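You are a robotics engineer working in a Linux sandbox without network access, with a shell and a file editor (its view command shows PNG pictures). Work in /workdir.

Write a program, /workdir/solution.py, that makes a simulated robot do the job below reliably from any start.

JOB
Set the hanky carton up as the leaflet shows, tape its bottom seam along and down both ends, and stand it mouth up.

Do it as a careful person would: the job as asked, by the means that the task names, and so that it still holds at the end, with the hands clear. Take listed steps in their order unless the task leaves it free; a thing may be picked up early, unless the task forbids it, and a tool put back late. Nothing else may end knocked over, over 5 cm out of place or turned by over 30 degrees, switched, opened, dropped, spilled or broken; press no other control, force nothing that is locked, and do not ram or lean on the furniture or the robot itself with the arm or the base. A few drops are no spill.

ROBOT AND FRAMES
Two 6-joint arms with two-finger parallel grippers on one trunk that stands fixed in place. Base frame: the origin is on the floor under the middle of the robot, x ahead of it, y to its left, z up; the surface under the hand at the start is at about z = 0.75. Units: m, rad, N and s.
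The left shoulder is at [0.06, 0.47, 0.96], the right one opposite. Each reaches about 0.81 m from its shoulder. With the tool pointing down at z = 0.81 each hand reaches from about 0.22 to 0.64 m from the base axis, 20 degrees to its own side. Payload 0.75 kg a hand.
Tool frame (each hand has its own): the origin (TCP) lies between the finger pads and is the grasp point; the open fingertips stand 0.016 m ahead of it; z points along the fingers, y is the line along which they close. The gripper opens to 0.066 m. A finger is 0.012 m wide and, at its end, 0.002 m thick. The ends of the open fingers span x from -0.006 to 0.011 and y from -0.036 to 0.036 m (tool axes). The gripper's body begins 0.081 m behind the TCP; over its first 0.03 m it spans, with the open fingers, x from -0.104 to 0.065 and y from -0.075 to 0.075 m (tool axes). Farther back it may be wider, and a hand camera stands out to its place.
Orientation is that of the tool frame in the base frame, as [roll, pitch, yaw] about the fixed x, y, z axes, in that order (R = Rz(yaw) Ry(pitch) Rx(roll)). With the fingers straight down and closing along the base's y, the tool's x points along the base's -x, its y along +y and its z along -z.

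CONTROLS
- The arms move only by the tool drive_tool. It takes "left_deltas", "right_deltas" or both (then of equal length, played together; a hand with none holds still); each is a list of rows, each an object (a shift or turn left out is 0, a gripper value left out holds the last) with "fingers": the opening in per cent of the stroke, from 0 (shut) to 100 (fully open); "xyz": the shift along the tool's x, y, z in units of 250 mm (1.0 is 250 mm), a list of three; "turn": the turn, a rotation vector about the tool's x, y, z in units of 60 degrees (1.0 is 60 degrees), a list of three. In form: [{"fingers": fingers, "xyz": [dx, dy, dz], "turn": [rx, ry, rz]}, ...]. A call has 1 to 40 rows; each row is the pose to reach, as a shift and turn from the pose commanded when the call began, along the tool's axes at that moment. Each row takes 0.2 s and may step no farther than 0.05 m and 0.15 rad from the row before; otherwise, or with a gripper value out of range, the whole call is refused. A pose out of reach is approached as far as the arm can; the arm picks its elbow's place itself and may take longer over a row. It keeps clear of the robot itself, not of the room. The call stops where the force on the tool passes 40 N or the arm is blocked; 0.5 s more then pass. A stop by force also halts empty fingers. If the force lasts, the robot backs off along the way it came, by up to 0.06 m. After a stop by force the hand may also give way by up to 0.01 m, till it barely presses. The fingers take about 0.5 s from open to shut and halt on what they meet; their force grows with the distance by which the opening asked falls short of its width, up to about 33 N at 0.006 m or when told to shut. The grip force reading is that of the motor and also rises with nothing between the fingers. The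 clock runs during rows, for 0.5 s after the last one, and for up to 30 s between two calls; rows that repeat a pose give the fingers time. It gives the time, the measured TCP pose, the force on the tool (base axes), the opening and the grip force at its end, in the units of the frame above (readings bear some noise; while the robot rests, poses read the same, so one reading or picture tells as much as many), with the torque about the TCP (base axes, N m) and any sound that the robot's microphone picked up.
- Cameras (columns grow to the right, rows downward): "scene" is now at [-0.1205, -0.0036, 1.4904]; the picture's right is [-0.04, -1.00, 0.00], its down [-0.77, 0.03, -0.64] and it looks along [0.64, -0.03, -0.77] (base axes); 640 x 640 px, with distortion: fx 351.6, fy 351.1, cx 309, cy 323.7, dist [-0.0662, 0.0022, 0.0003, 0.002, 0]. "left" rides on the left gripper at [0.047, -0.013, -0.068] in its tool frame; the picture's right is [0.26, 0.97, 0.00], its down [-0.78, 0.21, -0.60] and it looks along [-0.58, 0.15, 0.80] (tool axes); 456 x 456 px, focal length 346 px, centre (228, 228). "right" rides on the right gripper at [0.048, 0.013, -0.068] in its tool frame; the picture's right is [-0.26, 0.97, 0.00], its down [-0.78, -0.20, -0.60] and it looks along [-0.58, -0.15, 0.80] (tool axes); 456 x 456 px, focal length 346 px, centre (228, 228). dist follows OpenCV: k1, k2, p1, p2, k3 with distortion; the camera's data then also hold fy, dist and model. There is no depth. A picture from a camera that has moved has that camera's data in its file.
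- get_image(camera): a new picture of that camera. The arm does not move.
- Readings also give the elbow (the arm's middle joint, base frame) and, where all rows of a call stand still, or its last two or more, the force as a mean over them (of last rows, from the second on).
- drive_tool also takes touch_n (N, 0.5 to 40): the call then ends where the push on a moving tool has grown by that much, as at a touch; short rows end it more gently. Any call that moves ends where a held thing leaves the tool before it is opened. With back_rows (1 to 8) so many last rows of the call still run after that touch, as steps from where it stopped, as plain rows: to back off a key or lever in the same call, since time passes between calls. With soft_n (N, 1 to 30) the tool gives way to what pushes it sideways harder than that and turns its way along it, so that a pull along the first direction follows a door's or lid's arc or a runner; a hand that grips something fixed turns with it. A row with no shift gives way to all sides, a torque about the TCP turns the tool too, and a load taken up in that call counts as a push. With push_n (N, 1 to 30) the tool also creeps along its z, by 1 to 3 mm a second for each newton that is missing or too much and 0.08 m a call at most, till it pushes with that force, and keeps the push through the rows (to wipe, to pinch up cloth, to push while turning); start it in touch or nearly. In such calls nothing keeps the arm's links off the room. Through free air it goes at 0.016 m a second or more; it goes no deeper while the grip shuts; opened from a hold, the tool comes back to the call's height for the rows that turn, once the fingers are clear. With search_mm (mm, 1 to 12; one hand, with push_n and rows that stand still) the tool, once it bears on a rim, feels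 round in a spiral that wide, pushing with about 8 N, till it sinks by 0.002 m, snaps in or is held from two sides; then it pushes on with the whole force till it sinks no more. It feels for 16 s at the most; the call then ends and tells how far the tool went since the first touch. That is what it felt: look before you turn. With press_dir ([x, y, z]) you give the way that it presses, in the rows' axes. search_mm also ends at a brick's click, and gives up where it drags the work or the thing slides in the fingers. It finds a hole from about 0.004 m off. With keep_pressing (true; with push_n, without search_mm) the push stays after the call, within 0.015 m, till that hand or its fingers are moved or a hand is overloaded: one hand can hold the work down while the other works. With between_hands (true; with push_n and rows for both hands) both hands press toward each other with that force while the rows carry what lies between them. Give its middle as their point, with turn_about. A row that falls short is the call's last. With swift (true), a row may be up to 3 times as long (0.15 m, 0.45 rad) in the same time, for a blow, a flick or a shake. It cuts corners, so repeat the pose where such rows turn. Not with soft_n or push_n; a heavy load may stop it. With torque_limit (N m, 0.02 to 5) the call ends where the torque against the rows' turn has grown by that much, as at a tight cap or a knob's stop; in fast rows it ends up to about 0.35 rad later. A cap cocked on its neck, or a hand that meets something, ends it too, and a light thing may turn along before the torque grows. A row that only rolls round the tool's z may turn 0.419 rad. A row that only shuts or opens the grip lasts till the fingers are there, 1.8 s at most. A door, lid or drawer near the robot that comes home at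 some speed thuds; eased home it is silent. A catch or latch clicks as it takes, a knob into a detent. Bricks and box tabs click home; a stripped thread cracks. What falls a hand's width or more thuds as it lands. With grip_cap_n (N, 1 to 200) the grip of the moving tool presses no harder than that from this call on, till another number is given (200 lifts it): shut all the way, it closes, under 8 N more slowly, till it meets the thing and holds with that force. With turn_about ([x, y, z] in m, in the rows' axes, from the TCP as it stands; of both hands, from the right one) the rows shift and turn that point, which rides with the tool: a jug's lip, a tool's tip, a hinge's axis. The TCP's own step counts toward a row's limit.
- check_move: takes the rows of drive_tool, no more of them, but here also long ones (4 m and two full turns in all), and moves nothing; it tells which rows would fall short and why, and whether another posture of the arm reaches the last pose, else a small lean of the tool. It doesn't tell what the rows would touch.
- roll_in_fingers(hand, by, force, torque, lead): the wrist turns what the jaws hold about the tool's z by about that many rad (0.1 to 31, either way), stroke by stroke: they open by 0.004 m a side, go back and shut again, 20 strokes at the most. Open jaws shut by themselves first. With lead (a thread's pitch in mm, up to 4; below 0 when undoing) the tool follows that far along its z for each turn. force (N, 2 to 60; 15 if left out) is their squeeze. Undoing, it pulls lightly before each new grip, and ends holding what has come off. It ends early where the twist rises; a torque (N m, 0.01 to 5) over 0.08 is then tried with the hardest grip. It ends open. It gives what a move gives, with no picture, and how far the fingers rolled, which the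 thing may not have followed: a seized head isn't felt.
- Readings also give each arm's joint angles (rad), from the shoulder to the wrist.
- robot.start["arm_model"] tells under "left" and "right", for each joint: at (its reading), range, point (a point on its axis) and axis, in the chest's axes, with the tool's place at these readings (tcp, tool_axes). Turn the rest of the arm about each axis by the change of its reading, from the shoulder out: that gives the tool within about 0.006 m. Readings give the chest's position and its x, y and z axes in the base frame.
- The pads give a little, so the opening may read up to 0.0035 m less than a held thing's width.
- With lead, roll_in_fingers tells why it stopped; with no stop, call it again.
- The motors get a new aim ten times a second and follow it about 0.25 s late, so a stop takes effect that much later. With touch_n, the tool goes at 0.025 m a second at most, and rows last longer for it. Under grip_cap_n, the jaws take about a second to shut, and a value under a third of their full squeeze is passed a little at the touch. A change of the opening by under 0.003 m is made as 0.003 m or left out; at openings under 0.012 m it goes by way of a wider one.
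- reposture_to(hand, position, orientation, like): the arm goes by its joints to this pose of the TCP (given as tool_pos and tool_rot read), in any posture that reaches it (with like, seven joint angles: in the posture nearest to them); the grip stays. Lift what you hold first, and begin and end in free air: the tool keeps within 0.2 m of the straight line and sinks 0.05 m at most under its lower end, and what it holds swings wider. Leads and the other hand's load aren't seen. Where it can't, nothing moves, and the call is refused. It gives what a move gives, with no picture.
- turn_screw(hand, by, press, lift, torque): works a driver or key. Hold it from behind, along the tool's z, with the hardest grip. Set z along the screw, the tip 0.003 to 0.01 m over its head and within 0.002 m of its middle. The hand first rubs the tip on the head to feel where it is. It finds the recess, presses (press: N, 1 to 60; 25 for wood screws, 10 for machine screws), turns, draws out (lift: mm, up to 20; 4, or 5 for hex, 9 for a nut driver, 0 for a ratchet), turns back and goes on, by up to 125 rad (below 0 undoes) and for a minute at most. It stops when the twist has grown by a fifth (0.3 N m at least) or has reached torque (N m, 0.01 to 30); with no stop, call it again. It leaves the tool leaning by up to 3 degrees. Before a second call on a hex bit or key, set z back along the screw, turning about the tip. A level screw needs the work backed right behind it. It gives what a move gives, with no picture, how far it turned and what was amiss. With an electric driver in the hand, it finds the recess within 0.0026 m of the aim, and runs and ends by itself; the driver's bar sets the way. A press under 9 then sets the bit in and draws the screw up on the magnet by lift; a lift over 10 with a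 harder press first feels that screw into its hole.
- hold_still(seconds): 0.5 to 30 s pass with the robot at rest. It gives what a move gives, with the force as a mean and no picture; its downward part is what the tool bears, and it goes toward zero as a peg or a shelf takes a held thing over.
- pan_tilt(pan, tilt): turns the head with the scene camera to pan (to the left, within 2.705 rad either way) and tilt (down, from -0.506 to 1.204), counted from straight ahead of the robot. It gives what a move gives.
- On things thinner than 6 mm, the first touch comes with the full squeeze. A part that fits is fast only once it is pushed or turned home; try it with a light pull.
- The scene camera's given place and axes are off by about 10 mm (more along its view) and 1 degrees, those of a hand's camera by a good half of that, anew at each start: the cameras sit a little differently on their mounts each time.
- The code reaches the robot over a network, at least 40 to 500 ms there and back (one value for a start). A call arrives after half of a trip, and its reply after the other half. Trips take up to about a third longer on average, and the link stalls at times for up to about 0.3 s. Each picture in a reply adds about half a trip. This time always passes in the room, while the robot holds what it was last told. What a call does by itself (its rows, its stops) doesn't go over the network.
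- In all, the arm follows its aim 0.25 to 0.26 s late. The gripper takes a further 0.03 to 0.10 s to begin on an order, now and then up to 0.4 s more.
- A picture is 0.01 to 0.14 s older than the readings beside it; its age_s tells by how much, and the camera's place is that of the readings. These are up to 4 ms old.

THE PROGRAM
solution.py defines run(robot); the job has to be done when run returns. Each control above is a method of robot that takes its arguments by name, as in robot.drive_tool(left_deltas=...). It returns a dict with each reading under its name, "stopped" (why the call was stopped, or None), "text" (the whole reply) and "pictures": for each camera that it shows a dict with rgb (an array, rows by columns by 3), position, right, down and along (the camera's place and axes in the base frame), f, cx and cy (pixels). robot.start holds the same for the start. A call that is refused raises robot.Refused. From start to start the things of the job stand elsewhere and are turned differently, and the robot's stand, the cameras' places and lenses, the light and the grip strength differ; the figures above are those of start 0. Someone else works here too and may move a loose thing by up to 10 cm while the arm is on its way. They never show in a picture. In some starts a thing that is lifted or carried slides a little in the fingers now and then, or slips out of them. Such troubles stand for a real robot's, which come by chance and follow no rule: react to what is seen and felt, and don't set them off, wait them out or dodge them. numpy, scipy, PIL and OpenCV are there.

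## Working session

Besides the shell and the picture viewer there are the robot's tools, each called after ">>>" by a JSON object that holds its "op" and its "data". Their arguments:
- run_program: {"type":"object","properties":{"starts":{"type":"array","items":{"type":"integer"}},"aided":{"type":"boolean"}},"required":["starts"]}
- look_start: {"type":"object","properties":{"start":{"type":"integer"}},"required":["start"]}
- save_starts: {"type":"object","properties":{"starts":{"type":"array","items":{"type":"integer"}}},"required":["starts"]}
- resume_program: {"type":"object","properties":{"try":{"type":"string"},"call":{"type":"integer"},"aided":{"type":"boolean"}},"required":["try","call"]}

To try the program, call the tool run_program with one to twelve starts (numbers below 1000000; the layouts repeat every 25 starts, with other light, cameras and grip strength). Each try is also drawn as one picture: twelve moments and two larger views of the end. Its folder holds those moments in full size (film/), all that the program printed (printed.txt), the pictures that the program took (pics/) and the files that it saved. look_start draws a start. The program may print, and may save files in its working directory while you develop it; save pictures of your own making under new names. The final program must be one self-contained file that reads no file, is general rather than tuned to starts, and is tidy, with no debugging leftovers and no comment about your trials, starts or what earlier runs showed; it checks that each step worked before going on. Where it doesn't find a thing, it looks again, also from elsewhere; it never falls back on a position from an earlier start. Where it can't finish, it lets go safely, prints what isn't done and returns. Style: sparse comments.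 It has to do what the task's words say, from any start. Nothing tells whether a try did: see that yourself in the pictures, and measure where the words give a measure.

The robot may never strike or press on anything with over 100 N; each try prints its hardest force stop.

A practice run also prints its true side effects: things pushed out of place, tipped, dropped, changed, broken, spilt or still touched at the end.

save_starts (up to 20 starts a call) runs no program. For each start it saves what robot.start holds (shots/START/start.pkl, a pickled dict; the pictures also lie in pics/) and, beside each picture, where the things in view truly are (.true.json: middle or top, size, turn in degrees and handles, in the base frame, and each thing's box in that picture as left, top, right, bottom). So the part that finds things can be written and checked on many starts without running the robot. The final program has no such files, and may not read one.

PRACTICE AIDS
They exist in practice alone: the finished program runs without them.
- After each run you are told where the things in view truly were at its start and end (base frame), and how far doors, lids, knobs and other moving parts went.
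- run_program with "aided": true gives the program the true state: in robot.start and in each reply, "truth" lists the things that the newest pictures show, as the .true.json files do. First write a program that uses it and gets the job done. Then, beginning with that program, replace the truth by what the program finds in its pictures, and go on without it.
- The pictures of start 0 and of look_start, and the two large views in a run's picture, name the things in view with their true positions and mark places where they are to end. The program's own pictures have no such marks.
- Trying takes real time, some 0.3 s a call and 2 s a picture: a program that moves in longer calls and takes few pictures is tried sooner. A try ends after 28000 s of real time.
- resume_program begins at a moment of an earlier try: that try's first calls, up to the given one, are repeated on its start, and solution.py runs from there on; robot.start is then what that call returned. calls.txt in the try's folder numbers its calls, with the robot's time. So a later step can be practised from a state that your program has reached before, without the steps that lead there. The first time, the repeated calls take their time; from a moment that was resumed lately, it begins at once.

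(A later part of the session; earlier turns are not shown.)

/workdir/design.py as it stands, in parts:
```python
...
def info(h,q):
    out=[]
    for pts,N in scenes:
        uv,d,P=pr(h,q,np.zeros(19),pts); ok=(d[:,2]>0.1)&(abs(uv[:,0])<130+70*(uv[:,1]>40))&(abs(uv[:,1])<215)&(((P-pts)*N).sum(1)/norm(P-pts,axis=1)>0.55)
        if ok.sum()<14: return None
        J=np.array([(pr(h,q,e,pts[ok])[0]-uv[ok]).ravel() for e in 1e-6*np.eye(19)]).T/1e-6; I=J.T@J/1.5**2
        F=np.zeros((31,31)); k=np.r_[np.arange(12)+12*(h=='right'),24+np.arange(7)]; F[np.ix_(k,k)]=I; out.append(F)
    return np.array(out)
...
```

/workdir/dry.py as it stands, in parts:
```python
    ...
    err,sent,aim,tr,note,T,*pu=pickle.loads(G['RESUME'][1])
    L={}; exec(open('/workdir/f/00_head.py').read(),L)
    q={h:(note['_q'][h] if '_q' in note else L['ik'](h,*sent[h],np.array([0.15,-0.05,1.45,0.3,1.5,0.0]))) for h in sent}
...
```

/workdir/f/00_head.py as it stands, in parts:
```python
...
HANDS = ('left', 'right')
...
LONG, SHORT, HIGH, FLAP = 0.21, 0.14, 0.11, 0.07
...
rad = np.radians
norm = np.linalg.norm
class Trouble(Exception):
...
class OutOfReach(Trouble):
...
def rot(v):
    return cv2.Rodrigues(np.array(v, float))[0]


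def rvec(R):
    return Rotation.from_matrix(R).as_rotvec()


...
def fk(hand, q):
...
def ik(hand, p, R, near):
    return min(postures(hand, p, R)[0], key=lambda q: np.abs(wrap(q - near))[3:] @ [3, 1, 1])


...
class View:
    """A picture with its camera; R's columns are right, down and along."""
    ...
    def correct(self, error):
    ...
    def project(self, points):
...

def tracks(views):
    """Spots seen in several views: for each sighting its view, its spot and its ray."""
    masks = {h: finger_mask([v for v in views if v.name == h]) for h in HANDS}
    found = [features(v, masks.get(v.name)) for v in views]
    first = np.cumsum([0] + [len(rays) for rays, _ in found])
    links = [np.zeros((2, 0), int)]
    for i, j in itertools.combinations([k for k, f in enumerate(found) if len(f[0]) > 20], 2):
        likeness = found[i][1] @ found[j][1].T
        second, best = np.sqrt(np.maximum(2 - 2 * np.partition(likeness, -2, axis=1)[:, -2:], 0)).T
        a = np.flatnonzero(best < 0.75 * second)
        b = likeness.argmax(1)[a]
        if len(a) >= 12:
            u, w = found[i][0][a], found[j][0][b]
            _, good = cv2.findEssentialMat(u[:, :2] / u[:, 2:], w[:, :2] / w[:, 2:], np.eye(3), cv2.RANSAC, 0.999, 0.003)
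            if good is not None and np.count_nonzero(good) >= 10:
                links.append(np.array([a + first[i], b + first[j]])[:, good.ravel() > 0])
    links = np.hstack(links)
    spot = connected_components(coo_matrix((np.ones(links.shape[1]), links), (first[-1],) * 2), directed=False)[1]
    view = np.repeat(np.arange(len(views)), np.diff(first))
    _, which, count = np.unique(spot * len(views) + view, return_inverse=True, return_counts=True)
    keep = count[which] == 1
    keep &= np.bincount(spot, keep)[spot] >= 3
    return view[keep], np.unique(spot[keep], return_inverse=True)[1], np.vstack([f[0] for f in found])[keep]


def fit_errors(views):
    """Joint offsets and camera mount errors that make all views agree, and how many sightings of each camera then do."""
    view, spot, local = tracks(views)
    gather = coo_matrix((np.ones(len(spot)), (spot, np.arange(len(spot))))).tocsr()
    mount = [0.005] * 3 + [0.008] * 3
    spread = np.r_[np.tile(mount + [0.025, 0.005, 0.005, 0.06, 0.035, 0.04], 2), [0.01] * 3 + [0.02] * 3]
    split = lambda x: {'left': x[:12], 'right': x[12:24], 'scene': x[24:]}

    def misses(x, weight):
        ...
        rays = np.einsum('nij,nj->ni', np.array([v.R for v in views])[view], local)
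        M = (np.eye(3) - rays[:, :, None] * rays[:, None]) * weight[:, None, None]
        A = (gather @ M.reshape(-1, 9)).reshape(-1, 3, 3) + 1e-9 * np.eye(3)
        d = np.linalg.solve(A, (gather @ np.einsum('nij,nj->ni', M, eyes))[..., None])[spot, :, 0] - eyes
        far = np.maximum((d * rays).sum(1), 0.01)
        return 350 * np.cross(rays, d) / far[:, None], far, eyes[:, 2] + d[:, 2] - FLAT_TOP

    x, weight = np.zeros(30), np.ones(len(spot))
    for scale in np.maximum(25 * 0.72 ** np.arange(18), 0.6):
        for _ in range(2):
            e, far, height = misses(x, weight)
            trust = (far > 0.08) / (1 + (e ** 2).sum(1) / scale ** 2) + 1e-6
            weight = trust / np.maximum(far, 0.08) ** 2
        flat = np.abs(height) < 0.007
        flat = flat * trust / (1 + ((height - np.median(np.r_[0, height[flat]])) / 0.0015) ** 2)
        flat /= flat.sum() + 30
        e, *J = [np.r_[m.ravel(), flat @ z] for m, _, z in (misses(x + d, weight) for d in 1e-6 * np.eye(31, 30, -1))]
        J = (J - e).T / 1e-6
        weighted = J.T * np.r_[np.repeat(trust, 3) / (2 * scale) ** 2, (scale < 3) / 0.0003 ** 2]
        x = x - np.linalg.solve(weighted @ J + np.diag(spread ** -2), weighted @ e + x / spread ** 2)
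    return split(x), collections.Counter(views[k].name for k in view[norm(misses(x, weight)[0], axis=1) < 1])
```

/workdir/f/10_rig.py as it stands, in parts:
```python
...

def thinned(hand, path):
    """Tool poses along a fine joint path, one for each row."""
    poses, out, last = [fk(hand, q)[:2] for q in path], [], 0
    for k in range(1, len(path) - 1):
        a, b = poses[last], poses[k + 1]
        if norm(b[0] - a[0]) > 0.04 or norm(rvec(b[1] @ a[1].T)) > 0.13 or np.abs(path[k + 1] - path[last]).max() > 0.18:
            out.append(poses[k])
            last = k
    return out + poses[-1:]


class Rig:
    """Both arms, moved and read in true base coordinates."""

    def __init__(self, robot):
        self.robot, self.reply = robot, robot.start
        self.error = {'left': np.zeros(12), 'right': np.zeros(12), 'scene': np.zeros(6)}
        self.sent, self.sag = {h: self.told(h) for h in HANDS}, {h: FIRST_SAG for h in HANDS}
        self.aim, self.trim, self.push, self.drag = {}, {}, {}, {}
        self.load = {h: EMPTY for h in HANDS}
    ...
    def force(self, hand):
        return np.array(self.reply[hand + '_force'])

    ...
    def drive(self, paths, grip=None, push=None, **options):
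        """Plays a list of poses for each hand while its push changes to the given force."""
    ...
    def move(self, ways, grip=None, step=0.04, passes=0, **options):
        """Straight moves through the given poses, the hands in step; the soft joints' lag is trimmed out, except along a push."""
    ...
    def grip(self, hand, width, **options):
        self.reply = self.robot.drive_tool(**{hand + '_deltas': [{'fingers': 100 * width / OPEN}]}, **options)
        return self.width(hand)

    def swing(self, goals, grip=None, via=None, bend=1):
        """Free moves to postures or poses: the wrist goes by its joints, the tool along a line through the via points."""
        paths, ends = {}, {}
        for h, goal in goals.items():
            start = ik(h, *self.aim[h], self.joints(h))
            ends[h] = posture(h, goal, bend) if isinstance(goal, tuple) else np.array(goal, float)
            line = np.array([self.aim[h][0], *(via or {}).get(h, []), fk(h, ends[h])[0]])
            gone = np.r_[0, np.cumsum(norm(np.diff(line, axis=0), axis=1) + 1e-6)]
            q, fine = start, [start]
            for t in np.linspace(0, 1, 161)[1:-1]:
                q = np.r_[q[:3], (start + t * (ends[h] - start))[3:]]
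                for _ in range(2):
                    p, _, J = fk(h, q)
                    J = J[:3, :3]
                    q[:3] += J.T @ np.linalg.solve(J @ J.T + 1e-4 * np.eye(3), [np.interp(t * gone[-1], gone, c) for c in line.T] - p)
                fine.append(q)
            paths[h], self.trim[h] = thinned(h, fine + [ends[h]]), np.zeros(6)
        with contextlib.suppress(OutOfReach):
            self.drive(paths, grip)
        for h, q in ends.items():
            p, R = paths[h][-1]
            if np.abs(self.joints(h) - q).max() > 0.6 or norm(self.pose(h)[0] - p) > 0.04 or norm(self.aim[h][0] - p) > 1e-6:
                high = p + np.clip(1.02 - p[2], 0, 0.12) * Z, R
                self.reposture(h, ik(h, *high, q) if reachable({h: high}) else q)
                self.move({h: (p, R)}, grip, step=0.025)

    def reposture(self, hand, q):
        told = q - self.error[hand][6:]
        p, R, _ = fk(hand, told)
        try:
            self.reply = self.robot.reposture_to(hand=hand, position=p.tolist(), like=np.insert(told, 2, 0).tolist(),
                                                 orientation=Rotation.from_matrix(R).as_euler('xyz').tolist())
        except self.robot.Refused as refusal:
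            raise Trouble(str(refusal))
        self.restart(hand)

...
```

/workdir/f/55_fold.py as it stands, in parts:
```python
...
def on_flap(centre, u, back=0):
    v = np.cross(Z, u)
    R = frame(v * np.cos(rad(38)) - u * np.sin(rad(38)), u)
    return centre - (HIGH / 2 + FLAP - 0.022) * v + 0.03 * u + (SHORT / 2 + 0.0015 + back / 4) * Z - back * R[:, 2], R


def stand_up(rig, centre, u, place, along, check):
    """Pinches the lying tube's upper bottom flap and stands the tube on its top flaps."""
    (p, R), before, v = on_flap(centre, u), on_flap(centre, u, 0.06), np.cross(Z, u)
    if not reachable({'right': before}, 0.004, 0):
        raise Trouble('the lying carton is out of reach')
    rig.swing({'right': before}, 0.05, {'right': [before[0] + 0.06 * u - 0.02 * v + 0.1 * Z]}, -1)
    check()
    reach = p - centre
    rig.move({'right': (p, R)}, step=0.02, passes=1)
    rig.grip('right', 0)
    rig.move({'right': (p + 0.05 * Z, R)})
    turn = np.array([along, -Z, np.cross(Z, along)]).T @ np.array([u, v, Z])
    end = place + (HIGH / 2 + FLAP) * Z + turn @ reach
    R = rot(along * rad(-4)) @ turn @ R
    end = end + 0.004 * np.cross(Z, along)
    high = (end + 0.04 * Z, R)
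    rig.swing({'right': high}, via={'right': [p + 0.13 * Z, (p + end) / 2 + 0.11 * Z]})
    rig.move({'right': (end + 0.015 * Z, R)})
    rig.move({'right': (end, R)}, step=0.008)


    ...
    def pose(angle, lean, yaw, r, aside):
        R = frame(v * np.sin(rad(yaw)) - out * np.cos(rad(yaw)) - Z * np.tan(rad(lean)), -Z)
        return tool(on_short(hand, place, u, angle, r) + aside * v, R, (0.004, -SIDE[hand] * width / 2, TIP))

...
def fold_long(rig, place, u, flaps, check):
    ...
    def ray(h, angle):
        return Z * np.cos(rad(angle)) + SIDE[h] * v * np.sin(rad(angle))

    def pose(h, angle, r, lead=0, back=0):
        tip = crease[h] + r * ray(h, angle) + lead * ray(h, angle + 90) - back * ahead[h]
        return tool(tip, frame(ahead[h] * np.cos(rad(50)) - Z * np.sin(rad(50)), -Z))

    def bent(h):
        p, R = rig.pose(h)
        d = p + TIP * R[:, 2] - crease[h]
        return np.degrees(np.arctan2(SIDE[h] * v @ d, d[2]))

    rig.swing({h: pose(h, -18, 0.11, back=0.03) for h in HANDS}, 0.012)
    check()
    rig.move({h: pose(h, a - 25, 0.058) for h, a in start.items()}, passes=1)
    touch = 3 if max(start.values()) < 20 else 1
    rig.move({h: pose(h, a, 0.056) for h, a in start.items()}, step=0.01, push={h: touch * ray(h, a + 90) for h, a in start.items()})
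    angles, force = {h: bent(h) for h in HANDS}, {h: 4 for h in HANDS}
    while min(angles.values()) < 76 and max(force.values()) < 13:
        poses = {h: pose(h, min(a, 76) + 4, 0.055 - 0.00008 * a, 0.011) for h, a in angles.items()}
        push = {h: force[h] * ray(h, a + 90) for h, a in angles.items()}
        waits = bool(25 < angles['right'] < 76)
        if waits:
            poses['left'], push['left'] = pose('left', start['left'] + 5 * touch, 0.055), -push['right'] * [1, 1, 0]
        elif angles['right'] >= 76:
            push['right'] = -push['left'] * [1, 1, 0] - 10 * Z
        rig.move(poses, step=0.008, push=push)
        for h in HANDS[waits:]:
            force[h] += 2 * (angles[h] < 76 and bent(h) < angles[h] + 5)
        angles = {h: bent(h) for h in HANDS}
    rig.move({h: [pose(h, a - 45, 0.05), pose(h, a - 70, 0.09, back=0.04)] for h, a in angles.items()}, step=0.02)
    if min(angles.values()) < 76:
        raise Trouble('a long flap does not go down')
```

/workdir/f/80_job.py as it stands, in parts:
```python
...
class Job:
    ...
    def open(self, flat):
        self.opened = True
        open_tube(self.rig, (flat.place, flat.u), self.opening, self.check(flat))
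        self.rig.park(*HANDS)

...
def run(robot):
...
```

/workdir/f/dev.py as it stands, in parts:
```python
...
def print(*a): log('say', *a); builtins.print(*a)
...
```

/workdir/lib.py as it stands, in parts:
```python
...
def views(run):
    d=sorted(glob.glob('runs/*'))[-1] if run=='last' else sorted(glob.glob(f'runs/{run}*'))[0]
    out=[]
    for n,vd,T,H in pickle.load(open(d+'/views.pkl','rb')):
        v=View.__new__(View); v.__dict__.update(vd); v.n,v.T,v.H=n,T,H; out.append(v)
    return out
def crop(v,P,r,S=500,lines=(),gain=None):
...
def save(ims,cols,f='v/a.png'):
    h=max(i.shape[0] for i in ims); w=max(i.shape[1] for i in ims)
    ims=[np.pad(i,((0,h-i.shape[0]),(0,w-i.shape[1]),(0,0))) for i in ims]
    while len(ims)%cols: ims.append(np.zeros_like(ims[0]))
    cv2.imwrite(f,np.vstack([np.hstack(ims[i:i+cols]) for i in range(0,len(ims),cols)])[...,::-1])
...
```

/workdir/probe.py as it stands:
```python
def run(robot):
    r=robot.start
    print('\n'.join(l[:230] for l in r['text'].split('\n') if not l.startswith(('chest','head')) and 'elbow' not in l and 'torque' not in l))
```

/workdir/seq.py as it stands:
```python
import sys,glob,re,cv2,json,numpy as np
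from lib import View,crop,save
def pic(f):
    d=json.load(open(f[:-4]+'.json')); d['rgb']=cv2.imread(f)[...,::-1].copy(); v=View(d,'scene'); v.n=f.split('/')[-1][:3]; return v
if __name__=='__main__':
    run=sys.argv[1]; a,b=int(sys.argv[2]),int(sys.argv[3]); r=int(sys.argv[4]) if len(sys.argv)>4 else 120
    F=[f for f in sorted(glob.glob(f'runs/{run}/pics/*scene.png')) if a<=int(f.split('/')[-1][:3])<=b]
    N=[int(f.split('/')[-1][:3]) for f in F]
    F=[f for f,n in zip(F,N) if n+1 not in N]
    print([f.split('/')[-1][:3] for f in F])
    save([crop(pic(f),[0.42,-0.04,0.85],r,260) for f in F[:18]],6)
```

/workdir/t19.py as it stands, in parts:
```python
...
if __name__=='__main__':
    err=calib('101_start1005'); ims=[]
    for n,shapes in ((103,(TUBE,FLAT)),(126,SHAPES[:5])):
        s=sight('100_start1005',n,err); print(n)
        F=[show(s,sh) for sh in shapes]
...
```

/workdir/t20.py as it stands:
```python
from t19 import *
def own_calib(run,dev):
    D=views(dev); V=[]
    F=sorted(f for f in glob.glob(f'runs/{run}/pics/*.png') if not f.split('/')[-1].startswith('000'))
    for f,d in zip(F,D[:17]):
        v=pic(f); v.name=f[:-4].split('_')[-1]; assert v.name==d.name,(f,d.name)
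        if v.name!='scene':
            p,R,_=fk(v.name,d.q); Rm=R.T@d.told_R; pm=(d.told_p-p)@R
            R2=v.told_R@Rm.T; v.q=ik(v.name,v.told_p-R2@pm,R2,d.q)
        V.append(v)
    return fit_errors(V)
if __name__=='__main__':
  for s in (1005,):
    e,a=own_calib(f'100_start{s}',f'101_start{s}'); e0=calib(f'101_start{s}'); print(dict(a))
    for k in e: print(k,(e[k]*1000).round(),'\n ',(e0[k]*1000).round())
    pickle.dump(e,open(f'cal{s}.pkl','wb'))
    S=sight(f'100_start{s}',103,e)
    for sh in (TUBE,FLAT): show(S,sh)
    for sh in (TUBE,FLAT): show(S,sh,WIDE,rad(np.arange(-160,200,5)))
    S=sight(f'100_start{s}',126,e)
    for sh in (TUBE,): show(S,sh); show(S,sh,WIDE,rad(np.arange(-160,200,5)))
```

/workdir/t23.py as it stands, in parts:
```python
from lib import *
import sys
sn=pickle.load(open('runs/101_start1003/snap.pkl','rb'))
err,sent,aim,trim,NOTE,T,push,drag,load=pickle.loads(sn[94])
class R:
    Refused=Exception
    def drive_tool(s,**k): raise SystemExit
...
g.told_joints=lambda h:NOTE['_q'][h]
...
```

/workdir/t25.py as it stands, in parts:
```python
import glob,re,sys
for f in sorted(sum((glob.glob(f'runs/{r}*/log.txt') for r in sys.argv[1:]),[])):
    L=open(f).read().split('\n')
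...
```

```bash
cd /workdir && python3 - <<'E'
p='f/55_fold.py'; s=open(p).read()
a=s.index("    angles, force = {h: bent(h) for h in HANDS}, {h: 4 for h in HANDS}")
s=s[:a]+'''    angles, force = {h: bent(h) for h in HANDS}, {h: 4 for h in HANDS}
    while max(force.values()) < 13:
        poses = {h: pose(h, min(a, 76) + 4, 0.055 - 0.00008 * a, 0.011) for h, a in angles.items()}
        push, waits = {h: force[h] * ray(h, a + 90) for h, a in angles.items()}, bool(25 < angles['right'] < 76)
        if waits:
            poses['left'], push['left'] = pose('left', start['left'] + 5 * touch, 0.055), -push['right'] * [1, 1, 0]
        elif angles['right'] >= 76 > angles['left']:
            push['right'] = -push['left'] * [1, 1, 0] - 10 * Z
        rig.move(poses, step=0.008, push=push)
        if min(angles.values()) >= 76:
            break
        for h in HANDS[waits:]:
            force[h] += 2 * (angles[h] < 76 and bent(h) < angles[h] + 5)
        angles = {h: bent(h) for h in HANDS}
    rig.move({h: [pose(h, a - 45, 0.05), pose(h, a - 70, 0.09, back=0.04)] for h, a in angles.items()}, step=0.02)
    if min(angles.values()) < 76:
        raise Trouble('a long flap does not go down')
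'''
s=s.replace("""    (p, R), before, v = on_flap(centre, u), on_flap(centre, u, 0.06), np.cross(Z, u)
""","""    (p, grasp), before, v = on_flap(centre, u), on_flap(centre, u, 0.06), np.cross(Z, u)
""")
old=s[s.index("    reach = p - centre\n"):s.index("    rig.move({'right': (end + 0.015 * Z, R)})")]
s=s.replace(old,"""    rig.move({'right': (p, grasp)}, step=0.02, passes=1)
    rig.grip('right', 0)
    rig.move({'right': (p + 0.05 * Z, grasp)})
    turn = np.array([along, -Z, np.cross(Z, along)]).T @ np.array([u, v, Z])
    end = place + (HIGH / 2 + FLAP) * Z + turn @ (p - centre) + 0.004 * np.cross(Z, along)
    R = rot(along * rad(-4)) @ turn @ grasp
    try:
        rig.swing({'right': (end + 0.04 * Z, R)}, via={'right': [p + 0.13 * Z, (p + end) / 2 + 0.11 * Z]})
    except OutOfReach:
        rig.swing({'right': (p + 0.05 * Z, grasp)}, via={'right': [p + 0.13 * Z]}, bend=-1)
        rig.move({'right': (p, grasp)}, step=0.01)
        raise
""")
open(p,'w').write(s)

p='f/10_rig.py'; s=open(p).read()
old=s[s.index("def thinned("):s.index("class Rig:")]
s=s.replace(old,'''def apart(a, b):
    """The distance between two poses, in rows."""
    return max(norm(b[0] - a[0]) / 0.04, norm(rvec(b[1] @ a[1].T)) / 0.13)


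def thinned(hand, path, straight):
    """Tool poses along a fine joint path, one for each row. The rows skip the straight wrist, at which the arm may stall."""
    poses, rows = [fk(hand, q)[:2] for q in path], [0]
    for k in range(1, len(path) - 1):
        if apart(poses[rows[-1]], poses[k + 1]) > 1 or np.abs(path[k + 1] - path[rows[-1]]).max() > 0.18:
            rows.append(max((j for j in range(rows[-1] + 1, k + 1) if abs(path[j][4] - straight) > 0.05), default=k))
    return [poses[k] for k in rows[1:] + [-1]]


''')
s=s.replace("thinned(h, fine + [ends[h]]), np.zeros(6)","thinned(h, fine + [ends[h]], self.error[h][10]), np.zeros(6)")
s=s.replace("""        with contextlib.suppress(OutOfReach):
            self.drive(paths, grip)
        for h, q in ends.items():""","""        for _ in range(2):
            with contextlib.suppress(OutOfReach):
                self.drive(paths, grip)
                break
            for h, path in paths.items():
                paths[h] = path[1 + np.argmin([apart(pose, self.aim[h]) for pose in path]):] or path[-1:]
        for h, q in ends.items():""")
s=s.replace("""        except self.robot.Refused as refusal:
            raise Trouble(str(refusal))""","""        except self.robot.Refused:
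            raise OutOfReach('the arm finds no way to a posture')""")
open(p,'w').write(s)
E
python3 t23.py | sed -n '5,10p'
cat > t26.py <<'E'
from t20 import *
import lib
def own_views(run,dev):
    D=views(dev); V=[]
    F=sorted(f for f in glob.glob(f'runs/{run}/pics/*.png') if not f.split('/')[-1].startswith('000'))
    for f,d in zip(F,D[:17]):
        v=pic(f); v.name=f[:-4].split('_')[-1]
        if v.name!='scene':
            p,R,_=fk(v.name,d.q); Rm=R.T@d.told_R; pm=(d.told_p-p)@R
            R2=v.told_R@Rm.T; v.q=ik(v.name,v.told_p-R2@pm,R2,d.q)
        V.append(v)
    return V
if __name__=='__main__':
    V=own_views('100_start1005','101_start1005'); T=tracks(V); pickle.dump(([v.__dict__ for v in V],T),open('bad1005.pkl','wb'))
    view,spot,local=T; print('scene sightings',(view==16).sum())
    src=open('f/00_head.py').read(); src=src[src.index('def fit_errors'):]
    src=src.replace("        flat = np.abs(height)","        print(round(scale,1),(x[24:]*1000).round(),(norm(e[view==16],axis=1)<max(scale,1)).sum(),(far[view==16]<0.5).sum())\n        flat = np.abs(height)").replace('tracks(views)','T')
    exec(src); fit_errors(V)
E
timeout 300 python3 t26.py
```

```text
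5 [ 1.137  0.041  2.113  0.694 -0.369 -1.583] [ 316.  -28. 1035.]
6 [ 1.062  0.036  2.045  0.682 -0.189 -1.512] [ 333.  -29. 1040.]
7 [ 1.007  0.057  1.985  0.673 -0.055 -1.459] [ 347.  -29. 1037.]
8 [ 0.937  0.091  1.893  0.661  0.125 -1.388] [ 365.  -29. 1035.]
9 [ 0.87   0.128  1.786  0.649  0.304 -1.318] [ 383.  -31. 1040.]
10 [ 0.81   0.184  1.665  0.636  0.484 -1.247] [ 401.  -32. 1041.]
scene sightings 138
25.0 [0. 0. 0. 0. 0. 0.] 133 3
18.0 [-1. -2. -1.  9. -4. -1.] 134 3
13.0 [-1. -3. -1. 11. -3. -1.] 134 3
9.3 [-1. -3. -1. 12. -3. -1.] 134 3
6.7 [-1. -3. -1. 13. -3. -1.] 134 3
4.8 [-1. -3. -1. 14. -2. -0.] 133 3
3.5 [-2. -4. -0. 15. -2.  0.] 133 3
2.5 [-3. -2.  1. 16.  0.  1.] 133 3
1.8 [-6. -0.  2. 19.  2.  1.] 132 3
1.3 [-9.  3.  4. 22.  5.  1.] 125 3
0.9 [-13.   8.   7.  28.  10.   0.] 117 3
0.7 [-19.  17.  12.  36.  16.  -1.] 118 3
0.6 [-25.  29.  19.  49.  23.  -2.] 111 3
0.6 [-31.  36.  26.  58.  28.  -3.] 101 3
0.6 [-33.  38.  29.  60.  31.  -3.] 94 3
0.6 [-34.  38.  30.  61.  32.  -2.] 88 3
0.6 [-35.  38.  30.  61.  32.  -2.] 87 3
0.6 [-35.  38.  31.  61.  33.  -2.] 86 3
```

```bash
cd /workdir && cat > t27.py <<'E'
from lib import *
def load(f):
    D,T=pickle.load(open(f,'rb')); V=[]
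    for d in D:
        v=View.__new__(View); v.__dict__.update(d); V.append(v)
    return V,T
if __name__=='__main__':
    V,T=load('bad1005.pkl'); view,spot,local=T
    src=open('f/00_head.py').read(); src=src[src.index('def fit_errors'):]
    src=src.replace("        weighted = J.T","""        k=np.flatnonzero(view==16); g=(J[:-1,24:].T*np.repeat(trust,3)*e[:-1]).reshape(6,-1,3).sum(2)[1]/(2*scale)**2*0.01; w=np.argsort(-np.abs(g))[:3]
        if scale<4: print(round(scale,1),(x[24:]*1000).round(),'h',round(e[-1]*1000,2),J[-1,24:].round(3),'pull',g.sum().round(1),[(int(view[i]),int(spot[i]),round(g[i],1),round(far[i],2),round(trust[i],4)) for i in w])
        weighted = J.T""").replace('tracks(views)','T').replace('np.arange(18)','np.arange(12)')
    np.set_printoptions(legacy='1.25'); exec(src); fit_errors(V)
E
timeout 300 python3 t27.py
```

```text
3.5 [-2. -4. -0. 15. -2.  0.] h -0.21 [ 0.003 -0.009 -0.001  0.008  0.003 -0.   ] pull 0.4 [(16, 636, 0.2, 0.63, 0.2917), (16, 136, 0.1, 0.94, 0.7656), (16, 147, -0.1, 0.9, 0.8961)]
2.5 [-3. -2.  1. 16.  0.  1.] h -0.09 [ 0.003 -0.009 -0.     0.009  0.003 -0.   ] pull 0.2 [(16, 636, 0.2, 0.63, 0.1578), (16, 136, 0.2, 0.94, 0.6395), (3, 540, -0.1, 0.01, 0.0)]
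1.8 [-6. -0.  2. 19.  2.  1.] h -0.0 [ 0.004 -0.009 -0.001  0.009  0.004 -0.   ] pull -0.1 [(3, 540, -0.3, 0.01, 0.0), (16, 147, -0.2, 0.9, 0.6444), (16, 136, 0.2, 0.93, 0.4725)]
1.3 [-9.  3.  4. 22.  5.  1.] h 0.02 [ 0.006 -0.008 -0.001  0.008  0.006 -0.   ] pull -0.5 [(3, 540, -0.5, 0.01, 0.0), (2, 86, -0.4, 0.01, 0.0), (16, 147, -0.3, 0.89, 0.4805)]
0.9 [-13.   8.   7.  28.  10.   0.] h 0.04 [ 0.01  -0.007 -0.001  0.007  0.01  -0.   ] pull -0.9 [(3, 540, -1.0, 0.01, 0.0), (2, 86, -0.8, 0.01, 0.0), (2, 540, -0.6, 0.01, 0.0)]
0.7 [-19.  17.  12.  36.  16.  -1.] h 0.07 [ 0.015 -0.005 -0.002  0.005  0.014  0.   ] pull -0.9 [(3, 540, -2.0, 0.01, 0.0), (2, 86, -1.4, 0.01, 0.0), (2, 540, -1.1, 0.01, 0.0)]
```

```bash
cd /workdir && python3 - <<'E'
p='f/00_head.py'; s=open(p).read()
open('old_fit.py','w').write(s[s.index('def fit_errors'):])
s=s.replace("""            trust = (far > 0.08) / (1 + (e ** 2).sum(1) / scale ** 2) + 1e-6
            weight = trust / np.maximum(far, 0.08) ** 2
""","""            trust = (far > 0.08) / (1 + (e ** 2).sum(1) / scale ** 2)
            weight = (trust + 1e-6) / np.maximum(far, 0.08) ** 2
""")
open(p,'w').write(s)
E
cat > t28.py <<'E'
from t27 import *
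import lib,os
from multiprocessing import Pool
new=open('f/00_head.py').read(); new=new[new.index('def fit_errors'):]
def fit(src,V,T):
    g=dict(vars(lib)); g['T']=T; exec(src.replace('tracks(views)','T'),g); return g['fit_errors'](V)
def one(run):
    cv2.setNumThreads(1)
    f=f'cal/{run}.pkl'
    if not os.path.exists(f):
        V=views(run)[:17]; pickle.dump(([v.__dict__ for v in V],tracks(V)),open(f,'wb'))
    V,T=load(f); (a,na),(b,nb)=fit(open('old_fit.py').read(),V,T),fit(new,V,T)
    P=np.array([[0.35,0.1,0.76],[0.4,-0.1,0.93],[0.5,-0.4,0.78]]); v=V[16]
    d=np.abs(v.correct(a['scene']).project(P)-v.correct(b['scene']).project(P)).max()
    return f"{run[-8:]} {na['scene']}->{nb['scene']} {(b['scene']*1000).round().astype(int).tolist()} px {d:.1f} joints {max(np.abs(a[h]-b[h])[6:].max() for h in HANDS)*1000:.1f}"
if __name__=='__main__':
    os.makedirs('cal',exist_ok=True); os.system('cp bad1005.pkl cal/bad1005.pkl')
    R=['bad1005']+[d[5:] for r in sys.argv[1:] for d in sorted(glob.glob(f'runs/{r}*'))]
    with Pool(2) as p: print('\n'.join(p.map(one,R,1)))
E
OMP_NUM_THREADS=1 OPENBLAS_NUM_THREADS=1 timeout 570 python3 t28.py 080 092 101
```

```text
bad1005 85->117 [-8, -1, -1, 18, 4, 1] px 4.2 joints 0.4
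start102 125->125 [-2, 0, 6, 16, 5, -8] px 0.0 joints 0.0
start106 133->133 [8, 1, -21, 10, 17, 18] px 0.0 joints 0.2
start107 105->105 [7, -3, -4, -5, 3, 14] px 0.0 joints 0.0
start110 131->131 [3, -3, 1, 0, 17, 12] px 0.0 joints 0.0
start111 145->145 [-2, 4, 4, -9, 24, 2] px 0.0 joints 0.0
start114 93->94 [2, 4, -5, -5, -12, -5] px 0.2 joints 0.0
start115 127->127 [-4, -4, -14, 19, 20, 13] px 0.0 joints 0.0
start117 109->114 [-4, -2, 15, -7, -12, -13] px 0.4 joints 0.3
start118 113->113 [0, 0, -2, -8, -16, -17] px 0.0 joints 1.1
start119 93->97 [-1, -6, 9, 2, 4, -4] px 1.5 joints 0.2
start120 103->104 [5, 3, -4, -7, 4, -9] px 0.4 joints 0.1
start121 98->101 [-5, 2, -13, -2, -26, -18] px 1.4 joints 0.0
start122 113->113 [2, -5, 11, 0, 7, -6] px 0.0 joints 0.0
start123 100->100 [2, -2, -5, -6, -6, -2] px 0.0 joints 0.1
start124 123->123 [2, -8, 0, 2, 3, 6] px 0.0 joints 0.0
start127 97->97 [0, 1, -11, 2, 4, 6] px 0.0 joints 0.0
start130 97->98 [-6, -8, 9, 8, 0, 6] px 0.5 joints 0.1
start132 105->111 [1, -1, -13, -6, -10, 14] px 1.1 joints 0.1
start140 98->98 [-5, -2, 13, -9, 5, 5] px 0.3 joints 0.1
start142 87->87 [4, 2, -11, 2, -10, -26] px 0.0 joints 0.0
tart1003 107->107 [1, -5, -3, 2, -2, 1] px 0.0 joints 0.0
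tart1005 118->118 [-8, 0, -1, 18, 5, 1] px 0.0 joints 0.2
tart1006 133->133 [-9, 6, -9, -1, -2, 18] px 0.0 joints 0.0
```

```bash
cd /workdir && awk '$1>=178 && $1<=300 {printf "%s:%s:%s ", $1,int($2),substr($4,1,1)}' runs/100_start1008/calls.txt; echo; python3 - <<'E'
import glob
from seq import *
F=sorted(glob.glob('runs/100_start1008/pics/*.png')); N=[int(f.split('/')[-1][:3]) for f in F]
L=[f for f,n in zip(F,N) if n+1 not in N and n>195]; print([f.split('/')[-1][:5] for f in L])
save([crop(pic(f),[0.38,-0.12,0.9],105,310) for f in L if 'scene' in f][:15],5)
E
```

```text
178:339:d 179:341:d 180:341:g 181:341:g 182:341:g 183:349:d 184:351:d 185:351:g 186:351:g 187:351:g 188:358:d 189:358:d 190:360:d 191:361:d 192:361:g 193:361:g 194:361:g 195:369:g 196:370:g 197:370:g 198:384:d 199:384:g 200:384:g 201:384:g 202:394:d 203:394:d 204:397:d 205:398:d 206:400:d 207:406:d 208:406:g 209:406:g 210:406:g 211:409:d 212:410:d 213:412:d 214:413:d 215:414:d 216:415:d 217:417:d 218:418:d 219:419:d 220:421:d 221:422:d 222:424:d 223:426:d 224:427:d 225:429:d 226:431:d 227:432:d 228:435:d 229:437:d 230:439:d 231:441:d 232:443:d 233:445:d 234:447:d 235:448:d 236:450:d 237:451:d 238:455:d 239:456:d 240:457:d 241:458:d 242:460:d 243:462:d 244:463:d 245:465:d 246:466:d 247:468:d 248:469:d 249:471:d 250:474:d 251:475:r 252:476:r 253:481:d 254:486:d 255:487:d 256:488:d 257:490:d 258:491:d 259:493:d 260:499:d 261:500:d 262:502:d 263:504:d 264:504:r 265:505:r 266:506:r 267:506:g 268:506:g 269:506:g 270:525:d 271:525:g 272:525:g 273:526:g 274:532:d 275:533:d 276:535:d 277:535:d 278:537:d 279:538:d 280:539:d 281:540:d 282:542:d 283:543:d 284:544:d 285:545:d 286:546:d 287:551:d 288:551:g 289:551:g 290:551:g 291:557:d 292:560:d 293:560:g 294:560:g 295:560:g 296:566:d 297:568:d 298:569:d 299:569:g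 300:569:g 
['201_s', '206_s', '216_s', '220_s', '230_s', '293_s', '297_s', '314_s', '319_s', '328_s', '332_s', '341_s', '405_s', '410_r', '436_s']
```

View /workdir/v/a.png

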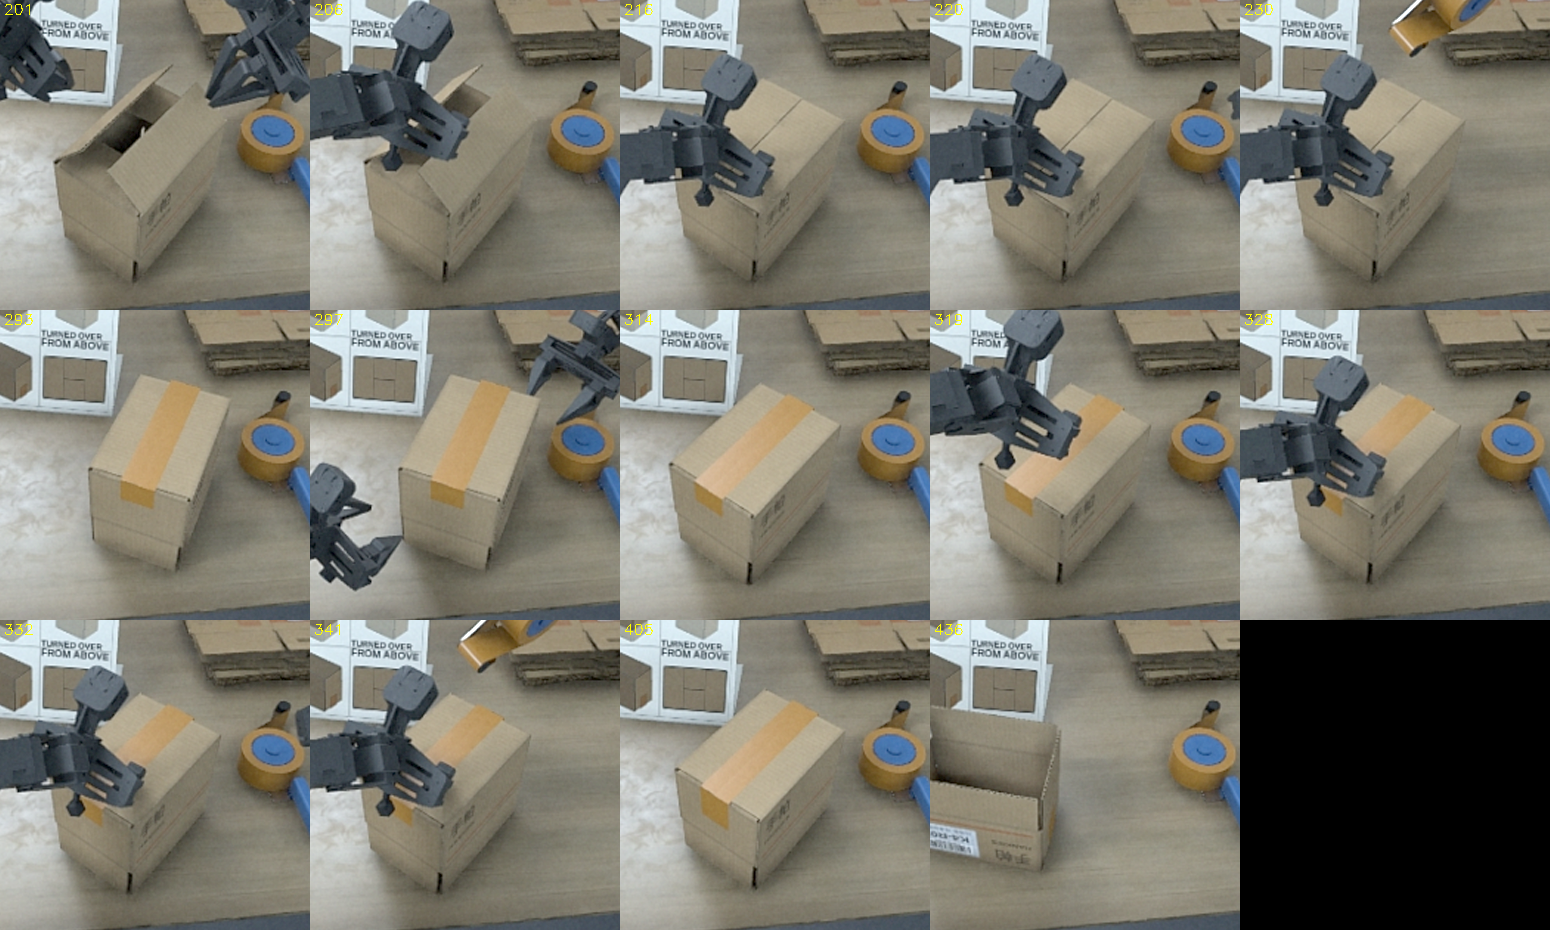

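```bash
cd /workdir && cp probe.py solution.py && ./LL 101_start1006 200 330 | grep -A16 -E "^-- hold_side" | cut -c1-150 | head -17; grep -A16 -E "^-- hold_side" runs/101_start1006/log.txt | grep -oE "r\[.*" | cut -c1-70 | head -12
```

```text
-- hold_side
265 sw l[402 -58 979] e[3 -0 2] F[-5 3 -0] w0 W=88 [332 -151 875] -43/90
266 m l[403 -59 949] e[4 -0 0] F[2 -2 11] W=88 [332 -151 875] -43/90
267 m l[402 -58 949] e[3 1 0] F[3 -2 13] W=88 [332 -151 875] -43/90
268 m r[204 68 1062] e[-1 -1 -2] F[1 -4 -5] p1.0 w21.8 T0.28  W=88 [332 -151 875] -43/90
269 m r[186 85 1035] e[-2 -1 1] F[0 -5 -4] p0.0 w21.8 T0.39  W=88 [332 -151 875] -43/90
270 m r[179 92 1001] e[-1 -1 0] F[1 -4 -2] p0.0 w21.8 T0.38  W=88 [332 -151 875] -43/90
271 m r[179 90 996] e[-4 -0 -6] F[-6 10 -5] p5.5 w21.8 T0.64 rip W=89 [333 -153 875] -42/90
272 m r[181 91 992] e[0 -0 2] F[-4 -1 -3] p6.5 w21.8 T0.65 rip W=89 [333 -153 875] -42/90
273 m r[183 91 980] e[1 -1 1] F[-5 4 -2] p6.5 w21.8 T0.60  W=89 [333 -153 875] -42/90
274 m r[183 90 966] e[0 -1 -2] F[-4 3 -2] p6.5 w21.8 T0.70 rip W=89 [334 -154 875] -42/90
275 m r[183 89 956] e[-0 -1 -1] F[-4 3 -3] p6.5 w21.8 T0.69  W=89 [335 -154 875] -42/90
276 m r[195 77 979] e[-1 -2 -5] F[-5 8 -5] p5.5 w21.8 T0.64  W=89 [335 -155 875] -42/90
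277 m r[209 64 1003] e[-0 -2 -2] F[-3 8 -6] p5.0 w22.1 T0.71  W=89 [335 -155 875] -42/90
278 m r[223 52 1018] e[1 -1 -1] F[-3 7 -5] p4.5 w22.1 T0.63  W=89 [335 -155 875] -42/90
  !! 279 drive_tool heard: snap
279 m r[233 42 1029] e[-2 -0 -1] F[-2 8 -5] p4.0 w22.1 T0.55 snap W=89 [335 -155 875] -42/90
r[204 68 1062] e[-1 -1 -2] F[1 -4 -5] p1.0 w21.8 T0.28  W=88 [332 -151
r[186 85 1035] e[-2 -1 1] F[0 -5 -4] p0.0 w21.8 T0.39  W=88 [332 -151 
r[179 92 1001] e[-1 -1 0] F[1 -4 -2] p0.0 w21.8 T0.38  W=88 [332 -151 
r[179 90 996] e[-4 -0 -6] F[-6 10 -5] p5.5 w21.8 T0.64 rip W=89 [333 -
r[181 91 992] e[0 -0 2] F[-4 -1 -3] p6.5 w21.8 T0.65 rip W=89 [333 -15
r[183 91 980] e[1 -1 1] F[-5 4 -2] p6.5 w21.8 T0.60  W=89 [333 -153 87
r[183 90 966] e[0 -1 -2] F[-4 3 -2] p6.5 w21.8 T0.70 rip W=89 [334 -15
r[183 89 956] e[-0 -1 -1] F[-4 3 -3] p6.5 w21.8 T0.69  W=89 [335 -154 
r[195 77 979] e[-1 -2 -5] F[-5 8 -5] p5.5 w21.8 T0.64  W=89 [335 -155 
r[209 64 1003] e[-0 -2 -2] F[-3 8 -6] p5.0 w22.1 T0.71  W=89 [335 -155
r[223 52 1018] e[1 -1 -1] F[-3 7 -5] p4.5 w22.1 T0.63  W=89 [335 -155 
r[233 42 1029] e[-2 -0 -1] F[-2 8 -5] p4.0 w22.1 T0.55 snap W=89 [335 
```

>>> {"op": "resume_program", "data": {"try": "100_start1008", "call": 246, "aided": true}}

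```text
start 1008: the program ran to its end; ended at 466 s after 0 calls; force stops 2, the hardest at 40 N; side effects: hanky carton back bottom is still touched; tape gun is still touched; picture: runs/105_start1008/film.png
truly, at the start (base frame, m): hanky carton middle [0.441, 0.06, 0.751], turned -113.0 degrees; hanky carton back wall middle [0.385, -0.069, 0.76], turned to 178.0 degrees (shut 90.0, open 0.0); hanky carton back bottom flap middle [0.302, -0.033, 0.76], turned to 0.0 degrees (shut 90.0, open 0.0); hanky carton left bottom flap middle [0.375, 0.127, 0.757], turned to 0.0 degrees (shut 90.0, open 0.0); hanky carton front bottom flap middle [0.358, 0.096, 0.751], turned to 0.0 degrees (shut 90.0, open 0.0); hanky carton back top flap middle [0.468, -0.104, 0.76], turned to 0.0 degrees (shut 90.0, open 0.0); hanky carton left wall middle [0.455, 0.092, 0.757], turned to 2.0 degrees (shut 90.0, open 0.0); hanky carton front top flap middle [0.524, 0.024, 0.751], turned to 0.0 degrees (shut 90.0, open 0.0); hanky carton left top flap middle [0.534, 0.058, 0.757], turned to 0.0 degrees (shut 90.0, open 0.0); marker pen middle [0.555, 0.375, 0.759], turned 7.0 degrees; new tape roll middle [0.555, 0.465, 0.774], turned -90.0 degrees; blue tape gun middle [0.462, -0.362, 0.779], turned 7.0 degrees
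truly, at the end (base frame, m): hanky carton middle [0.352, -0.168, 0.875], turned -39.0 degrees; hanky carton back bottom flap middle [0.42, -0.085, 0.93], turned to 90.4 degrees (shut 90.0, open 0.0); hanky carton left bottom flap middle [0.342, -0.069, 0.926], turned to 91.0 degrees (shut 90.0, open 0.0); blue tape gun middle [0.18, 0.03, 0.911], turned -43.0 degrees; hanky carton back wall middle [0.443, -0.057, 0.875], turned to 90.7 degrees (shut 90.0, open 0.0); hanky carton front bottom flap middle [0.374, -0.141, 0.93], turned to 90.4 degrees (shut 90.0, open 0.0); hanky carton left wall middle [0.314, -0.046, 0.875], turned to 89.3 degrees (shut 90.0, open 0.0); hanky carton left top flap middle [0.314, -0.046, 0.788], turned to 0.0 degrees (shut 90.0, open 0.0); hanky carton front top flap middle [0.352, -0.168, 0.785], turned to 0.7 degrees (shut 90.0, open 0.0); carton leaflet middle [0.773, 0.103, 0.883], turned -102.0 degrees
truly, parts that move: hanky carton back wall turns from 90 (shut) to 0 (open) degrees: 178 at the start, 45 to 178 on the way, 90.7 at the end; hanky carton back bottom flap turns from 90 (shut) to 0 (open) degrees: 0 at the start, -3.7 to 90.4 on the way, 90.4 at the end; hanky carton left bottom flap turns from 90 (shut) to 0 (open) degrees: 0 at the start, 0 to 158.3 on the way, 91 at the end; hanky carton front bottom flap turns from 90 (shut) to 0 (open) degrees: 0 at the start, -1.7 to 90.4 on the way, 90.4 at the end; hanky carton back top flap turns from 90 (shut) to 0 (open) degrees: 0 at the start, -4.5 to 1.9 on the way, 0.9 at the end; hanky carton left wall turns from 90 (shut) to 0 (open) degrees: 2 at the start, 2 to 135 on the way, 89.3 at the end; hanky carton front top flap turns from 90 (shut) to 0 (open) degrees: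 0 at the start, -0.6 to 10.1 on the way, 0.7 at the end; hanky carton left top flap turns from 90 (shut) to 0 (open) degrees: 0 at the start, 0 to 0 on the way, 0 at the end
time_s: 466.4
left_tool_pos: [0.3871, -0.0533, 0.9458]
left_tool_rot: [-3.107, 0.958, 1.344]
left_force: [-0.6, 0.7, 0.2]
left_width: 0.0
left_gripper_force: 23.4
left_joint angles: [0.778, 0.684, 0.0, 1.206, 1.038, 0.977, -1.536]
right_tool_pos: [0.151, 0.0618, 0.9011]
right_tool_rot: [-1.705, 0.04, -1.664]
right_force: [-0.4, -5.3, -2.7]
right_width: 0.0218
right_gripper_force: 30.1
right_joint angles: [1.763, 1.045, 0.0, 0.976, -1.325, 1.759, 0.534]
right joints allow a turn about the tool's z of: [2.443, -0.698]
stops so far: 2, the hardest at 40 N
stopped in row 5 (right hand): the force on the tool passed its limit at 40 N (the readings are from after the stop) (hand on the robot's body); the commanded pose is now the measured one
```

```bash
cd /workdir && cat f/[0-8]*.py > solution.py && wc -l f/*.py solution.py && python3 -c "import ast;ast.parse(open('solution.py').read());print('ok')" && ls runs | tail -12
```

```text
   241 f/00_head.py
   246 f/10_rig.py
   258 f/20_sight.py
    90 f/30_eyes.py
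   115 f/50_open.py
   160 f/55_fold.py
   263 f/60_tape.py
    47 f/70_flip.py
   245 f/80_job.py
   129 f/dev.py
  1665 solution.py
  3459 total
ok
100_start1005
100_start1006
100_start1007
100_start1008
100_start1009
101_start1003
101_start1005
101_start1006
102_start1003
103_start132
104_start132
105_start1008
```

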